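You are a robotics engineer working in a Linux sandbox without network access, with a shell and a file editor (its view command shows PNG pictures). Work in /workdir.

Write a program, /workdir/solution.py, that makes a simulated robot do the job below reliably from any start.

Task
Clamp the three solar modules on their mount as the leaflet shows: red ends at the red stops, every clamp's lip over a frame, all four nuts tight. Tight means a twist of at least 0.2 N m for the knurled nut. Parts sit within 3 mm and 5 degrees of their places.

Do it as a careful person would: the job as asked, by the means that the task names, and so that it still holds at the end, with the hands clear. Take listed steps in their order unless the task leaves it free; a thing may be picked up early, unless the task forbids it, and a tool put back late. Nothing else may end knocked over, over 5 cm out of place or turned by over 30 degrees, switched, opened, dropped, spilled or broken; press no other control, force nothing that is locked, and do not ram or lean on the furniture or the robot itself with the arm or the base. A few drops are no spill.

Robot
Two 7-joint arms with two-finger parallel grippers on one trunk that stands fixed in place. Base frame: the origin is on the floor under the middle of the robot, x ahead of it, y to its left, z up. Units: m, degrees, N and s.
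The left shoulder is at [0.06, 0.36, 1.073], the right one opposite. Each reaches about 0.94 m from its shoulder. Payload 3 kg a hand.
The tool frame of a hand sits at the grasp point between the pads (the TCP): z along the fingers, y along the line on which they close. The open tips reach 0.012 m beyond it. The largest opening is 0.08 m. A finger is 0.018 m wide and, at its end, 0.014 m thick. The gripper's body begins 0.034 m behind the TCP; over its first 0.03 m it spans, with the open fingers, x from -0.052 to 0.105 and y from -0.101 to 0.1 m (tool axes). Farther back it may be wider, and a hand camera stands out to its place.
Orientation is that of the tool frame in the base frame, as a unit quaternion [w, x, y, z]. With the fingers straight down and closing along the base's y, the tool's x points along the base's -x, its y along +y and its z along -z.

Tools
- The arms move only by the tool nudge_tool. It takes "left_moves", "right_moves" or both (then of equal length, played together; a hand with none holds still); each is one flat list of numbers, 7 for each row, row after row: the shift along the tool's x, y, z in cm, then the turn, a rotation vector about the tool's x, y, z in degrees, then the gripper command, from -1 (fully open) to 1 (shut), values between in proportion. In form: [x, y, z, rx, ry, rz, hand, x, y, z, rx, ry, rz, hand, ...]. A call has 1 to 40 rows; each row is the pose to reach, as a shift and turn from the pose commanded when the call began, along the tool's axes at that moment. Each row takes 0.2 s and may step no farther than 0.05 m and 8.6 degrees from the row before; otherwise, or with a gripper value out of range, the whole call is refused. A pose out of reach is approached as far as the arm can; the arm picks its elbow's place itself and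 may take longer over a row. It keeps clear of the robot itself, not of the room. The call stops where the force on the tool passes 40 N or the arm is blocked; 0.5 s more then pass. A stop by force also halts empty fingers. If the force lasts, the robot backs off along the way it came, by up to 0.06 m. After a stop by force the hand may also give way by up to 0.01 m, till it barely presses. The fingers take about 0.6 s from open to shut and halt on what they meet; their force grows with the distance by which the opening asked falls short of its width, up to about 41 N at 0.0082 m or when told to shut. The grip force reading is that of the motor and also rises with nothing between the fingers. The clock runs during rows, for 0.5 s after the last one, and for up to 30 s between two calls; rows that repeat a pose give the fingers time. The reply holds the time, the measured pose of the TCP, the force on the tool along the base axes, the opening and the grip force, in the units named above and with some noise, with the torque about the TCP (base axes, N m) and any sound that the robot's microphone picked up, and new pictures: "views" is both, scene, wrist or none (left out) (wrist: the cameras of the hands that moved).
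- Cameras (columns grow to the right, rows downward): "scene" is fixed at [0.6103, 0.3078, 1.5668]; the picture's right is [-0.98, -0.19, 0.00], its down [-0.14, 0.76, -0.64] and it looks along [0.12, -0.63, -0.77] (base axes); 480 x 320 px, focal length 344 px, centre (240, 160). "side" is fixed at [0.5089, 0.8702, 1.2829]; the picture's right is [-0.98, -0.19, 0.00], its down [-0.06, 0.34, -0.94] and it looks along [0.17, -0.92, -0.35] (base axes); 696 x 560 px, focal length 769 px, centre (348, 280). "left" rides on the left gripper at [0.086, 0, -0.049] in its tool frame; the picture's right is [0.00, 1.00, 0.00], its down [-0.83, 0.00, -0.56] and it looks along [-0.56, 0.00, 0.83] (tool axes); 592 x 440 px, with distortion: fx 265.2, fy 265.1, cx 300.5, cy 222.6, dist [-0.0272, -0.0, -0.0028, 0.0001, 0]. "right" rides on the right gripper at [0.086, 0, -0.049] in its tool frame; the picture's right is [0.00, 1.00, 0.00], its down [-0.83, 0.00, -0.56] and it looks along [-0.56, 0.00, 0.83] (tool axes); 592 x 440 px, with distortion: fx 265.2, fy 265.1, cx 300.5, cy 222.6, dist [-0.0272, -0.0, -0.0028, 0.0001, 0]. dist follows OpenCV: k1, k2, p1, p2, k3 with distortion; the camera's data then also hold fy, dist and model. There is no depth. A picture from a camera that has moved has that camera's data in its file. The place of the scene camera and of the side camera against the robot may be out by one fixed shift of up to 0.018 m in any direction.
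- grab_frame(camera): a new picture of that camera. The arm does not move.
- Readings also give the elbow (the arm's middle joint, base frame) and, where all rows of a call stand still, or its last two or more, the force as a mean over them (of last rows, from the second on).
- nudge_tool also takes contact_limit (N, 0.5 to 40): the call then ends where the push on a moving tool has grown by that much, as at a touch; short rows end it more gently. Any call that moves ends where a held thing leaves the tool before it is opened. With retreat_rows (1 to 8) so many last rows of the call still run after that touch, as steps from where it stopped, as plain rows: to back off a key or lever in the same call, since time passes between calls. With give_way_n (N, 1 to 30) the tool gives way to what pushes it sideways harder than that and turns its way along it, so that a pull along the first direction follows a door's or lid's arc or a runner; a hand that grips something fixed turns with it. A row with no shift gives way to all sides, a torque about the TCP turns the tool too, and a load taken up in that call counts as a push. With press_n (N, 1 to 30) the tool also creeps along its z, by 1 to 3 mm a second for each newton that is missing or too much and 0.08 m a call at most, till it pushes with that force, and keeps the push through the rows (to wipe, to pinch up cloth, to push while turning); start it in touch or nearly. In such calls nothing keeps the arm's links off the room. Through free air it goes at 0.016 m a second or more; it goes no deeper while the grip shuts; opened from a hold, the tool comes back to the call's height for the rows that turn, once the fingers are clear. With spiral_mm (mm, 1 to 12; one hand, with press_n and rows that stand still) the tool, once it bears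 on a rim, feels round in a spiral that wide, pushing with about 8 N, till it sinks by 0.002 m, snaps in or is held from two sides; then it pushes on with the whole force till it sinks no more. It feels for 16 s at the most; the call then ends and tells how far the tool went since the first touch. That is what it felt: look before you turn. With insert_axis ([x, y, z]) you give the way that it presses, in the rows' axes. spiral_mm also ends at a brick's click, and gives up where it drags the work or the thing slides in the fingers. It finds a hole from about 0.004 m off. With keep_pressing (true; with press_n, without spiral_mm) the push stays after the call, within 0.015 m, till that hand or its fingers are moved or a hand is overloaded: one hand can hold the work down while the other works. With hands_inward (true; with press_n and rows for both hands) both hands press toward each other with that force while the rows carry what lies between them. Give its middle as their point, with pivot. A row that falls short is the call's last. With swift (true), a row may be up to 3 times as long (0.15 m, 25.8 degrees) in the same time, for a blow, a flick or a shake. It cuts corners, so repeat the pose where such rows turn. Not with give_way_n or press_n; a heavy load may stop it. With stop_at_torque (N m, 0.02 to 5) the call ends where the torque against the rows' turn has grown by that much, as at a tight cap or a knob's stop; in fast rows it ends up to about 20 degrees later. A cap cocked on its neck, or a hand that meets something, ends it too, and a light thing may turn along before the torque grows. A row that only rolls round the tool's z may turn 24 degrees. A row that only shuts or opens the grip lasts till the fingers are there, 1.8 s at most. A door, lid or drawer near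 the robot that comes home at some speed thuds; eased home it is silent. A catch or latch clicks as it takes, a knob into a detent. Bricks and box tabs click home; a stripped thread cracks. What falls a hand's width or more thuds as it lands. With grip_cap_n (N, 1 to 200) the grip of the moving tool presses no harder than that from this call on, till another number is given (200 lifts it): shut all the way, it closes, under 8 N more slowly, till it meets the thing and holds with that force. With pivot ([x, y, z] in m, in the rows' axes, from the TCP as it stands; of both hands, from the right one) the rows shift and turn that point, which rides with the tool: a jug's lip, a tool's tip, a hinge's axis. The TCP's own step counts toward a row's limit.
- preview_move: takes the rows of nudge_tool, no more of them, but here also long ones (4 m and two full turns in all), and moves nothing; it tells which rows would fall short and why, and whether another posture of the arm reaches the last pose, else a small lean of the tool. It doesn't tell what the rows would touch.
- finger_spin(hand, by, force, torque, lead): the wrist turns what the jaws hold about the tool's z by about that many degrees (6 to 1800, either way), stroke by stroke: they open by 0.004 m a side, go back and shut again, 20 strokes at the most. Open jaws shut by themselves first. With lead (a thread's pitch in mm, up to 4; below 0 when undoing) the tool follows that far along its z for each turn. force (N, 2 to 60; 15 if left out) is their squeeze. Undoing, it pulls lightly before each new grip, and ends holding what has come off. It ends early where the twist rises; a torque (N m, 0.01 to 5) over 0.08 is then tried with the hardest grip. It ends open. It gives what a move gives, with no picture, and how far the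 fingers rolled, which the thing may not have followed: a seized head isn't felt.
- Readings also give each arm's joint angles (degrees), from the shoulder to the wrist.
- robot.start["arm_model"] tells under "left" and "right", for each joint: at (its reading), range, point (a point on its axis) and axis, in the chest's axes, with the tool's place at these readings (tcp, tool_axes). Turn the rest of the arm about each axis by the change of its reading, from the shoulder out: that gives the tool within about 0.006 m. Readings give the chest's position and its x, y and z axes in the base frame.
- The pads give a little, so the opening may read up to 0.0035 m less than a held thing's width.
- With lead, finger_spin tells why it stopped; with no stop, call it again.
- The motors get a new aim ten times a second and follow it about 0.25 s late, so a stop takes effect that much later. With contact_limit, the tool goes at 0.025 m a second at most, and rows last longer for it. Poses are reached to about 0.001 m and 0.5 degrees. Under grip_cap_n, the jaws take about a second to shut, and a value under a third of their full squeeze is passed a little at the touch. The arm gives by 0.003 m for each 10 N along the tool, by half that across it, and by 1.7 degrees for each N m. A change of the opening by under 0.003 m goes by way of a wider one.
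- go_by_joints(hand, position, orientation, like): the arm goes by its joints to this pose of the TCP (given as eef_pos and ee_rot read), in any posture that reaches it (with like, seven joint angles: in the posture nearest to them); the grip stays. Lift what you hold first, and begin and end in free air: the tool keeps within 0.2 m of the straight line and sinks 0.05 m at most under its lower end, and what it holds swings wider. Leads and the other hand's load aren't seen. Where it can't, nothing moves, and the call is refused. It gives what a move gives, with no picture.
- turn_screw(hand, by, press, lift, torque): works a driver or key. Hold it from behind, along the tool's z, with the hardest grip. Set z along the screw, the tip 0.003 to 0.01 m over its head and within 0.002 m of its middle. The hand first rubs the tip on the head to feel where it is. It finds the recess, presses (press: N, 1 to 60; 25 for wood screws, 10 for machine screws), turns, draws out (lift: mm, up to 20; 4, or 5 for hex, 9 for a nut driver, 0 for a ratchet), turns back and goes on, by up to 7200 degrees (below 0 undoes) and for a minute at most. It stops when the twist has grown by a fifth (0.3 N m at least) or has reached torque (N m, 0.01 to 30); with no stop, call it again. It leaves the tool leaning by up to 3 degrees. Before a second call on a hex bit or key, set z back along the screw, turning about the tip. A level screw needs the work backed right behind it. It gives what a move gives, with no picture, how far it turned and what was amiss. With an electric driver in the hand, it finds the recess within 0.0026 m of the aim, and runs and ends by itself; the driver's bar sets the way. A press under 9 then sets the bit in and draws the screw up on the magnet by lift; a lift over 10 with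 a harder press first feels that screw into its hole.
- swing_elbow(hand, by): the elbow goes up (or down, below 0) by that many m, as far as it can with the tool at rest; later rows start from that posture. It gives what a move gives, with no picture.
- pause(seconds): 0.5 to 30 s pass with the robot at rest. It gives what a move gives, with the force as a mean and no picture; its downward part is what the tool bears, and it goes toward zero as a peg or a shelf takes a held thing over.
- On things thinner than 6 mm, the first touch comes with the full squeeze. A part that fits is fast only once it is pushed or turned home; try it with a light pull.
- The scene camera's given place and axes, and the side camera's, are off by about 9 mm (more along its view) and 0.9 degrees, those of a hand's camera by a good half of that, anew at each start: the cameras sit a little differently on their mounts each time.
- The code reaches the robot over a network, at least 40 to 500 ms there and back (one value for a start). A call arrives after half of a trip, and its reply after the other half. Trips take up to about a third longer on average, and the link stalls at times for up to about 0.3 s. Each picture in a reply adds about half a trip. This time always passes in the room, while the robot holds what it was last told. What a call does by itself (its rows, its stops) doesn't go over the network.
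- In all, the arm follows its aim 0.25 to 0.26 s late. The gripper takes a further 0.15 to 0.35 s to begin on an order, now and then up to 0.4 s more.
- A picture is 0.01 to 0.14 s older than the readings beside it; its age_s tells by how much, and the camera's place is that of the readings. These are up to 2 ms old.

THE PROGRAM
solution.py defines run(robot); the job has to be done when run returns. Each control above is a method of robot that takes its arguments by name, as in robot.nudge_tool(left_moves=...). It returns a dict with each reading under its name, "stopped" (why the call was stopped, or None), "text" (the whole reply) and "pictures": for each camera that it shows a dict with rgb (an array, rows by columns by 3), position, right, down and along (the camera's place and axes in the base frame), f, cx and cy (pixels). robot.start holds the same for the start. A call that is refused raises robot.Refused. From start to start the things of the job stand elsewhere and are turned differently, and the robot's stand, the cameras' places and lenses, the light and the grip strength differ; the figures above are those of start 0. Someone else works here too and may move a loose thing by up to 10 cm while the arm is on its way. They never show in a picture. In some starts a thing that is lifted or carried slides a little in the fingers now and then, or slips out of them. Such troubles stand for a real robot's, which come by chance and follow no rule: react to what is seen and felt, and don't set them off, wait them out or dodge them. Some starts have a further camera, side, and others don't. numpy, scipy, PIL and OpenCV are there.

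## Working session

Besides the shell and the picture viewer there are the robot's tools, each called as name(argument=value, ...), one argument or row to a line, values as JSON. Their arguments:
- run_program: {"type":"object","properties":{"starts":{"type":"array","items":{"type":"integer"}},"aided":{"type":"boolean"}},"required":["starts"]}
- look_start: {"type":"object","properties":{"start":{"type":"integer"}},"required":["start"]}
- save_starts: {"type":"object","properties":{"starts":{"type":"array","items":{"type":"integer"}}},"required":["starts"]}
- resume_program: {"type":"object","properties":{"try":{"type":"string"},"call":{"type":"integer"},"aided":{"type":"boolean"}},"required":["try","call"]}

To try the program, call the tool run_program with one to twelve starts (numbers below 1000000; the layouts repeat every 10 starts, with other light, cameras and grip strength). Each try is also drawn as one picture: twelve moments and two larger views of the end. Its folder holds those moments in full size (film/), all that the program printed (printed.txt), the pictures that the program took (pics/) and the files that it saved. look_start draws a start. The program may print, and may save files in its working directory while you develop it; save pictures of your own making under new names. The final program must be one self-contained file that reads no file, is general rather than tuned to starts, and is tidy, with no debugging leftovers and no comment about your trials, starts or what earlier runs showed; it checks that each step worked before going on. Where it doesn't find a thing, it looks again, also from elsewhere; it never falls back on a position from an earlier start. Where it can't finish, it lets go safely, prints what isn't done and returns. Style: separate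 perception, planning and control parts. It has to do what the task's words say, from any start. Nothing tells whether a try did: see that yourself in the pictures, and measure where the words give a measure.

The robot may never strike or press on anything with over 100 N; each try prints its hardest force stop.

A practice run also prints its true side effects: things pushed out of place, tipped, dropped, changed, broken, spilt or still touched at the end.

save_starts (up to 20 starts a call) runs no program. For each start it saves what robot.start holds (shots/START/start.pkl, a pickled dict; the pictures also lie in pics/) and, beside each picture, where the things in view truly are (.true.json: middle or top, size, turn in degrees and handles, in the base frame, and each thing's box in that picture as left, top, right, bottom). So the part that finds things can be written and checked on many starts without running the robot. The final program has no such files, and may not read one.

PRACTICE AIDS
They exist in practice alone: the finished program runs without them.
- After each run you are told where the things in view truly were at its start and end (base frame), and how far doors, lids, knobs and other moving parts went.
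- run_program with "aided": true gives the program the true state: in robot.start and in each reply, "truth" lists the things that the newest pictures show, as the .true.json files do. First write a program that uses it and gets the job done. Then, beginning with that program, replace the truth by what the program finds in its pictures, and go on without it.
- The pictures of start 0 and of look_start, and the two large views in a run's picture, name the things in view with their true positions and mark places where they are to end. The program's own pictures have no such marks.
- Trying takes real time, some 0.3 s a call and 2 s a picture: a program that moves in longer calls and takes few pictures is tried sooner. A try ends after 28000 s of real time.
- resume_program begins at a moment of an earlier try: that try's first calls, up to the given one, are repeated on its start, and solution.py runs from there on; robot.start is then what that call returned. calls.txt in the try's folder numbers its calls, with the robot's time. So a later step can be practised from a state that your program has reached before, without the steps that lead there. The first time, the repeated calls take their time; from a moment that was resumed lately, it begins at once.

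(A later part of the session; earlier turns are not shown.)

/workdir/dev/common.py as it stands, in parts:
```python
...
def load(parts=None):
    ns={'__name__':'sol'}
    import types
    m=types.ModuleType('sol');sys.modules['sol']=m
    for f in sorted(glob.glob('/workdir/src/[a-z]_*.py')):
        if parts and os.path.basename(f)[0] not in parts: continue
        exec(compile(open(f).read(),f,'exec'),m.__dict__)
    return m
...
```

View /workdir/view/a.png

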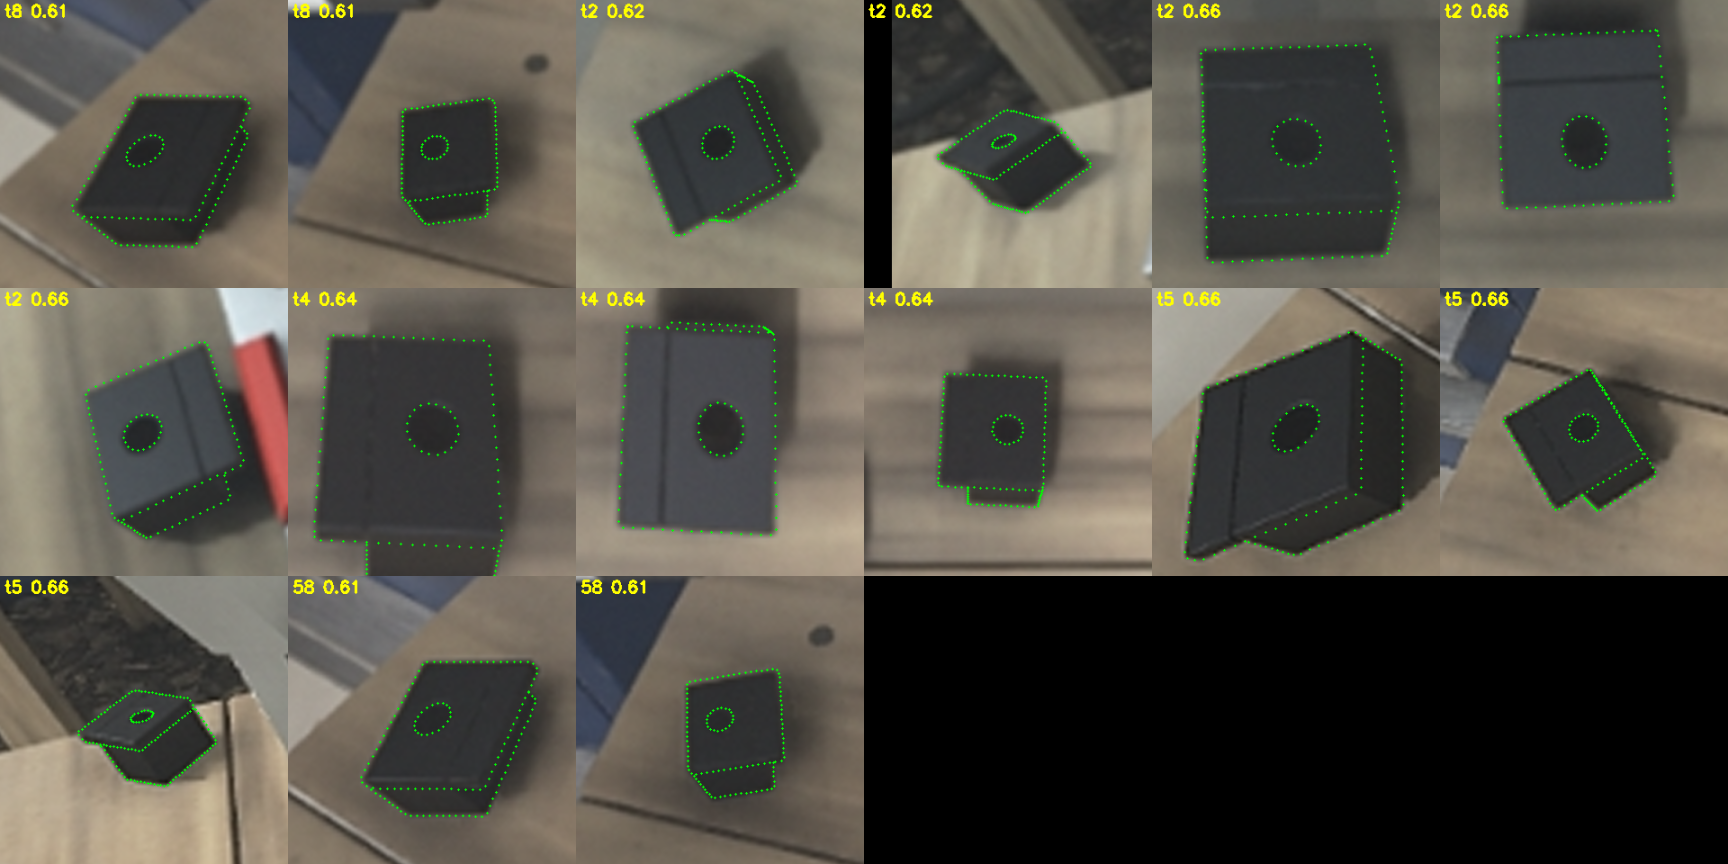

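```bash
cd /workdir && cat dev/base.py; ls runs/010_start0 runs/012_start0; sed -n '150,200p' runs/010_start0/calls.txt | cut -c1-260 | tail -22; df -h /workdir | tail -1; python - <<'EOF'
import pickle,glob,numpy as np
for f in sorted(glob.glob('shots/*/start.pkl'))[:20]:
    s=pickle.load(open(f,'rb'))
    print(f[6:8],s['chest position'],s['left_eef_pos'],s['right_eef_pos'],s['left_ee_rot'],s['right_ee_rot'])
print([ (j['range']) for j in s['arm_model']['right']['joints']] if 'joints' in s['arm_model']['right'] else s['arm_model']['right'])
EOF
```

```text
import numpy as np, cv2, pickle
from scipy.spatial.transform import Rotation as Rot
DOWN=np.diag([-1.,1.,-1.])
def Rz(d): return Rot.from_euler('z',d,degrees=True).as_matrix()
def Ry(d): return Rot.from_euler('y',d,degrees=True).as_matrix()
def Rx(d): return Rot.from_euler('x',d,degrees=True).as_matrix()
def q2R(q): return Rot.from_quat([q[1],q[2],q[3],q[0]]).as_matrix()
def G(w): return 1-2*w/0.08
class Arm:
    def __init__(s,robot,side,g=-1):
        s.r=robot;s.side=side;s.last=robot.start
        s.p=np.array(s.last[side+'_eef_pos']);s.R=q2R(s.last[side+'_ee_rot']);s.g=g
    def meas(s): return np.array(s.last[s.side+'_eef_pos']),q2R(s.last[s.side+'_ee_rot'])
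    def report(s,tag):
        mp,mR=s.meas();L=s.last;k=s.side+'_'
        print(tag,np.round(mp,4),'err',np.round((mp-s.p)*1000,1),np.round(Rot.from_matrix(s.R.T@mR).as_rotvec(degrees=True),2),'F',L.get(k+'mean force',L[k+'ft_force']),'M',L[k+'moment'],'o',L[k+'opening'],L[k+'finger_force'],'t',L['clock'],(L['stopped'] or '')[:150])
    def go(s,p=None,R=None,g=None,step=0.04,hold=0,tag='go',**kw):
        p=s.p if p is None else np.array(p,float);R=s.R if R is None else R
        if g is not None: s.g=g
        d=s.R.T@(p-s.p);rv=Rot.from_matrix(s.R.T@R).as_rotvec(degrees=True)
        n=int(max(1,np.ceil(np.linalg.norm(d)/step),np.ceil(np.linalg.norm(rv)/8)))
        rows=[]
        for i in list(range(1,n+1))+[n]*hold: rows+=list(d*100*i/n)+list(rv*i/n)+[s.g]
        s.last=s.r.nudge_tool(**{s.side+'_moves':[float(x) for x in rows]},**kw)
        s.p,s.R=p,R
        s.report(tag)
        if s.last['stopped']: s.p,s.R=s.meas()
        return s.last
    def fine(s,p,R=None,n=3):
        p=np.array(p,float)
        s.go(p,R,hold=2)
        for i in range(n):
            e=p-s.meas()[0]
            if np.linalg.norm(e[:2])<0.0004 and abs(e[2])<0.001 or s.last['stopped']: break
            s.go(s.p+e,hold=2,tag='  fine')
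    def dz(s,d,**kw): return s.go(s.p+[0,0,d],**kw)
    def snap(s,name):
        r=s.r.grab_frame(camera=s.side)
        pic=r['pictures'][s.side]
        pickle.dump(dict(pic=pic,pose=s.meas(),truth=r.get('truth'),read={k:v for k,v in s.last.items() if k!='pictures'}),open(name+'.pkl','wb'))
        if r.get('truth'):
            print('   snap',name,[(t['name'],t['centre'],t['yaw'],t['tilt']) for t in r['truth'] if np.linalg.norm(np.array(t['centre'])-s.p)<0.06])
        s.truth=r.get('truth')
        return pic
    def near(s,name,c):
        t=min([t for t in s.truth if t['name']==name],key=lambda t:np.linalg.norm(np.array(t['centre'][:2])-c[:2]))
        return np.array(t['centre']),t['yaw']
runs/010_start0:
calls.txt
film
film.png
pics
printed.txt
solution.py

runs/012_start0:
calls.txt
film
film.png
pics
printed.txt
solution.py
179 260.5 s nudge_tool
180 262.5 s nudge_tool
181 263.9 s nudge_tool
182 265.3 s nudge_tool
183 265.7 s nudge_tool
184 273.5 s nudge_tool
185 273.8 s grab_frame
186 275.6 s nudge_tool
187 283.6 s nudge_tool
188 290.8 s nudge_tool
189 298.1 s nudge_tool
190 305.4 s nudge_tool
191 312.7 s nudge_tool
192 320.2 s nudge_tool
193 327.4 s nudge_tool
194 333.4 s nudge_tool
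195 333.8 s grab_frame
196 337.8 s nudge_tool
197 338.1 s grab_frame
198 340.1 s nudge_tool
199 341.8 s nudge_tool
200 342.1 s grab_frame
/dev/vda        252G  2.1G   80G   3% /
0/ [0.0001, -0.0002, 1.0729] [0.4087, -0.0392, 1.0701] [0.3878, -0.4354, 1.0274] [0.0, 0.0, 1.0, 0.0] [0.0, 0.0, 1.0, 0.0]
1/ [0.0001, -0.0003, 1.073] [0.4822, -0.053, 1.0202] [0.4096, -0.3936, 1.0263] [0.0, 0.0, 1.0, 0.0] [0.0, 0.0, 1.0, 0.0]
10 [-0.0001, 0.0003, 1.0729] [0.6362, -0.0042, 1.1046] [0.3535, -0.3789, 1.1068] [0.0, 0.0, 1.0, 0.0] [0.0, 0.0, 1.0, 0.0]
11 [-0.0001, -0.0002, 1.073] [0.4089, -0.0354, 1.0648] [0.4593, -0.5211, 1.1072] [0.0, 0.0, 1.0, 0.0] [0.0, 0.0, 1.0, 0.0]
12 [0.0, 0.0002, 1.073] [0.5385, 0.0283, 1.0249] [0.471, -0.4717, 1.0266] [0.0, 0.0, 1.0, 0.0] [0.0, 0.0, 1.0, 0.0]
13 [-0.0001, 0.0001, 1.0731] [0.4846, 0.0203, 1.0755] [0.4542, -0.4259, 1.0166] [0.0, 0.0, 1.0, 0.0] [0.0, 0.0, 1.0, 0.0]
14 [-0.0001, -0.0001, 1.0731] [0.6721, 0.122, 1.0789] [0.4504, -0.3134, 1.0961] [0.0, 0.0, 1.0, 0.0] [0.0, 0.0, 1.0, 0.0]
15 [0.0002, 0.0001, 1.0731] [0.6622, 0.0169, 1.0223] [0.5138, -0.4052, 1.067] [0.0, 0.0, 1.0, 0.0] [0.0, 0.0, 1.0, 0.0]
16 [-0.0001, -0.0001, 1.0731] [0.6565, -0.0021, 1.0734] [0.4178, -0.4631, 1.0839] [0.0, 0.0, 1.0, 0.0] [0.0, 0.0, 1.0, 0.0]
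17 [0.0001, -0.0001, 1.0729] [0.4824, 0.0516, 1.0047] [0.3697, -0.4172, 1.0842] [0.0, 0.0, 1.0, 0.0] [0.0, 0.0, 1.0, 0.0]
18 [0.0002, -0.0, 1.0729] [0.515, 0.0817, 1.0119] [0.4043, -0.333, 1.0439] [0.0, 0.0, 1.0, 0.0] [0.0, 0.0, 1.0, 0.0]
19 [-0.0, -0.0001, 1.073] [0.4851, 0.0042, 1.0051] [0.3809, -0.4025, 1.0081] [0.0, 0.0, 1.0, 0.0] [0.0, 0.0, 1.0, 0.0]
2/ [-0.0001, 0.0, 1.0729] [0.6378, 0.0004, 1.0976] [0.4588, -0.5171, 1.0054] [0.0, 0.0, 1.0, 0.0] [0.0, 0.0, 1.0, 0.0]
3/ [-0.0001, 0.0, 1.073] [0.4819, 0.056, 1.0409] [0.4134, -0.3857, 1.1049] [0.0, 0.0, 1.0, 0.0] [0.0, 0.0, 1.0, 0.0]
4/ [-0.0001, -0.0001, 1.0731] [0.6481, 0.1211, 1.1059] [0.4455, -0.3433, 1.0225] [0.0, 0.0, 1.0, 0.0] [0.0, 0.0, 1.0, 0.0]
5/ [0.0001, 0.0, 1.0729] [0.5516, 0.0012, 1.0547] [0.4366, -0.3326, 1.083] [0.0, 0.0, 1.0, 0.0] [0.0, 0.0, 1.0, 0.0]
6/ [0.0, 0.0001, 1.0729] [0.5843, 0.0338, 1.0471] [0.4142, -0.4647, 1.071] [0.0, 0.0, 1.0, 0.0] [0.0, 0.0, 1.0, 0.0]
7/ [-0.0, -0.0001, 1.0729] [0.5451, 0.029, 1.0797] [0.4079, -0.4015, 1.06] [0.0, 0.0, 1.0, 0.0] [0.0, 0.0, 1.0, 0.0]
8/ [0.0001, 0.0, 1.073] [0.4089, 0.0358, 1.0771] [0.5073, -0.3227, 1.0751] [0.0, 0.0, 1.0, 0.0] [0.0, 0.0, 1.0, 0.0]
9/ [-0.0, -0.0001, 1.073] [0.5151, 0.0833, 1.0301] [0.5079, -0.4014, 1.0844] [0.0, 0.0, 1.0, 0.0] [0.0, 0.0, 1.0, 0.0]
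{'at': [-5.79, -17.41, 0.48, 135.49, 0.16, 61.93, -5.41], 'range': [[-164.0, 164.0], [-99.0, 99.0], [-164.0, 164.0], [6.0, 174.0], [-164.0, 164.0], [-33.0, 179.0], [-209.0, 119.0]], 'point': [[0.06, -0.36, 0.0], [0.06, -0.36, 0.0], [-0.0341, -0.3505, 0.3015], [0.0443, -0.3577, 0.3262], [0.4203, -0.393, 0.2183], [0.4203, -0.393, 0.2183], [0.5079, -0.4013, 0.1113]], 'axis': [[0.0, 0.0, 1.0], [0.1009, 0.9949, 0.0], [-0.2978, 0.0302, 0.9542], [0.0929, 0.9957, -0.0025], [0.8784, -0.0831, -0.4706], [0.0942, 0.9956, -0.0001], [0.0, -0.0001, -1.0]], 'slides': [False, False, False, False, False, False, False], 'tcp': [0.5079, -0.4013, 0.0113], 'tool_axes': [[-1.0, 0.0, 0.0], [0.0, 1.0, -0.0001], [0.0, -0.0001, -1.0]]}
```

```bash
cd /workdir && sed -n '/^def run/,$p' runs/010_start0/solution.py; cut -c1-220 runs/010_start0/printed.txt | tail -22; sed -n '/^def run/,$p' runs/012_start0/solution.py; cut -c1-200 runs/012_start0/printed.txt | tail -32
```

```text
def run(robot):
    a=Arm(robot,'right',1)
    raw(a,[[0,0,0,0,0,0,1]]*2,'press',press_n=5,spiral_mm=3); nutz(a,'')
    op,cl=G(0.033),G(0.0225)
    raw(a,[[0,0,0,0,0,24*i,1] for i in range(1,5)],'first turn',stop_at_torque=0.1)
    for k in range(11):
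        rows=[[0,0,0,0,0,0,op]]+[[0,0,0,0,0,-24*i,op] for i in range(1,13)]+[[0,0,0.08,0,0,-288,op],[0,0,0.08,0,0,-288,cl]]+[[0,0,0.08,0,0,-24*i,cl] for i in range(11,-1,-1)]
        raw(a,rows,f'stroke{k}',stop_at_torque=0.1)
        if a.last['stopped']: nutz(a,''); break
    raw(a,[[0,0,0,0,0,0,op]]+[[0,0,0,0,0,-24*i,op] for i in range(1,7)]+[[0,0,0,0,0,-144,op],[0,0,0,0,0,-144,1]]+[[0,0,0,0,0,-144,1]]*3,'regrip'); print(a.last['text'])
    nutz(a,'')
    for k in range(14):
        raw(a,[[0,0,0,0,0,4*i,1] for i in range(1,3)]+[[0,0,0,0,0,8,1]]*3,'tight%d'%k)
        if k%2: nutz(a,'')
        if abs(a.last['right_moment'][2])>0.8: break
    print(a.last['text'])
    a.last=robot.pause(seconds=1); print(a.last['text'])
chest axes: [[1.0, 0.0, -0.0001], [0.0, 1.0, 0.0], [0.0001, 0.0, 1.0]]
clock: 368.7
left_eef_pos: [0.3994, 0.2002, 1.1212]
left_ee_rot: [0.0, 0.0, 1.0, 0.0]
left_ft_force: [0.1, -0.2, 0.3]
left_mean force: [0.06, 0.13, -0.12]
left_moment: [-0.01, 0.02, 0.0]
left_opening: 0.08
left_finger_force: 0.0
left_joint angles: [35.6, -33.2, -8.9, 142.9, -5.2, 70.1, 29.9]
left_elbow: [-0.0201, 0.4314, 1.3808]
right_eef_pos: [0.791, -0.1934, 0.8062]
right_ee_rot: [0.002, 0.927, -0.375, 0.0]
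right_ft_force: [-2.5, -2.7, -0.3]
right_mean force: [-0.41, -0.99, 0.22]
right_moment: [0.21, -0.15, -0.13]
right_opening: 0.0238
right_finger_force: 41.1
right_joint angles: [-23.5, 78.1, 64.7, 67.8, -68.6, 72.1, -97.7]
right_elbow: [0.3813, -0.4174, 1.1044]
chest position: [0.0002, -0.0002, 1.0729]
chest axes: [[1.0, 0.0, -0.0001], [0.0, 1.0, 0.0], [0.0001, 0.0, 1.0]]
def run(robot):
    a=Arm(robot,'right',1)
    op,cl=G(0.033),G(0.0225)
    raw(a,[[0,0,0,0,0,0,op]]*2+[[0,0,0,0,0,-20*i,op] for i in range(1,3)]+[[0,0,0,0,0,-40,1]]*6,'regrip',grip_cap_n=20)
    for cap,n in ((20,14),(30,10),(200,14)):
        for k in range(n):
            raw(a,[[0,0,0,0,0,3*i,1] for i in range(1,3)],'cap%d'%cap,grip_cap_n=cap,**({'views':'wrist'} if k%2 else {}))
cap20 t 348.6 j7 -62.1 Mz [0.0, 0.01, 0.13] 0.0237 17.1  
cap20 t 349.8 j7 -56.5 Mz [-0.04, 0.04, 0.13] 0.0237 17.0  [62.0]
cap20 t 351.1 j7 -51.0 Mz [0.04, -0.03, 0.19] 0.0238 17.6  
cap20 t 352.3 j7 -45.5 Mz [-0.01, -0.03, 0.16] 0.0243 19.1  [57.0]
cap20 t 353.6 j7 -39.9 Mz [0.06, 0.07, 0.08] 0.0245 20.0  
cap20 t 354.8 j7 -34.3 Mz [0.03, 0.1, 0.04] 0.0244 19.6  [56.0]
cap20 t 356.1 j7 -28.9 Mz [0.01, -0.02, -0.04] 0.0238 17.8  
cap20 t 357.2 j7 -23.6 Mz [-0.12, -0.02, 0.18] 0.0237 17.5  [56.0]
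cap30 t 358.6 j7 -18.1 Mz [-0.03, 0.01, 0.27] 0.0236 24.5  
cap30 t 359.8 j7 -12.5 Mz [-0.01, 0.01, 0.23] 0.0237 24.5  [49.0]
cap30 t 361.1 j7 -7.1 Mz [0.0, -0.01, 0.17] 0.0244 25.9  
cap30 t 362.3 j7 -1.6 Mz [-0.01, 0.01, 0.11] 0.0244 25.8  [48.0]
cap30 t 363.6 j7 3.8 Mz [-0.02, -0.02, 0.1] 0.024 25.5  
cap30 t 364.8 j7 9.4 Mz [-0.01, 0.02, 0.13] 0.0239 24.4  [48.0]
cap30 t 366.1 j7 14.5 Mz [0.04, -0.05, 0.24] 0.0238 24.6  
cap30 t 367.3 j7 20.2 Mz [0.03, -0.04, 0.2] 0.024 25.9  [46.0]
cap30 t 368.6 j7 25.7 Mz [0.02, -0.01, 0.11] 0.0241 26.3  
cap30 t 369.8 j7 31.4 Mz [-0.03, 0.02, 0.09] 0.024 26.1  [46.0]
cap200 t 371.1 j7 36.8 Mz [0.03, 0.03, 0.1] 0.0235 39.2  
cap200 t 372.3 j7 42.1 Mz [0.04, 0.06, 0.24] 0.0237 38.5  [44.0]
cap200 t 373.6 j7 47.4 Mz [0.04, -0.13, 0.25] 0.0237 38.7  
cap200 t 374.8 j7 53.0 Mz [0.03, -0.01, 0.39] 0.0236 39.1  [35.0]
cap200 t 376.1 j7 58.3 Mz [0.07, -0.16, 0.34] 0.0236 39.2  
cap200 t 377.3 j7 63.9 Mz [0.04, -0.06, 0.29] 0.0239 39.8  [29.0]
cap200 t 378.6 j7 69.6 Mz [-0.01, 0.14, 0.23] 0.0238 40.8  
cap200 t 379.8 j7 75.2 Mz [0.03, -0.02, 0.11] 0.0238 40.0  [29.0]
cap200 t 381.1 j7 80.7 Mz [0.04, -0.06, 0.11] 0.0235 39.1  
cap200 t 382.4 j7 86.0 Mz [-0.08, 0.02, 0.33] 0.0237 39.1  [28.0]
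cap200 t 383.7 j7 91.2 Mz [0.02, -0.26, 0.3] 0.0237 40.3  
cap200 t 384.9 j7 96.9 Mz [0.01, 0.06, 0.31] 0.0239 40.6  [27.0]
cap200 t 386.2 j7 102.6 Mz [-0.01, 0.18, 0.07] 0.024 39.9  
cap200 t 387.4 j7 108.2 Mz [0.04, 0.06, 0.07] 0.0236 39.1  [27.0]
```

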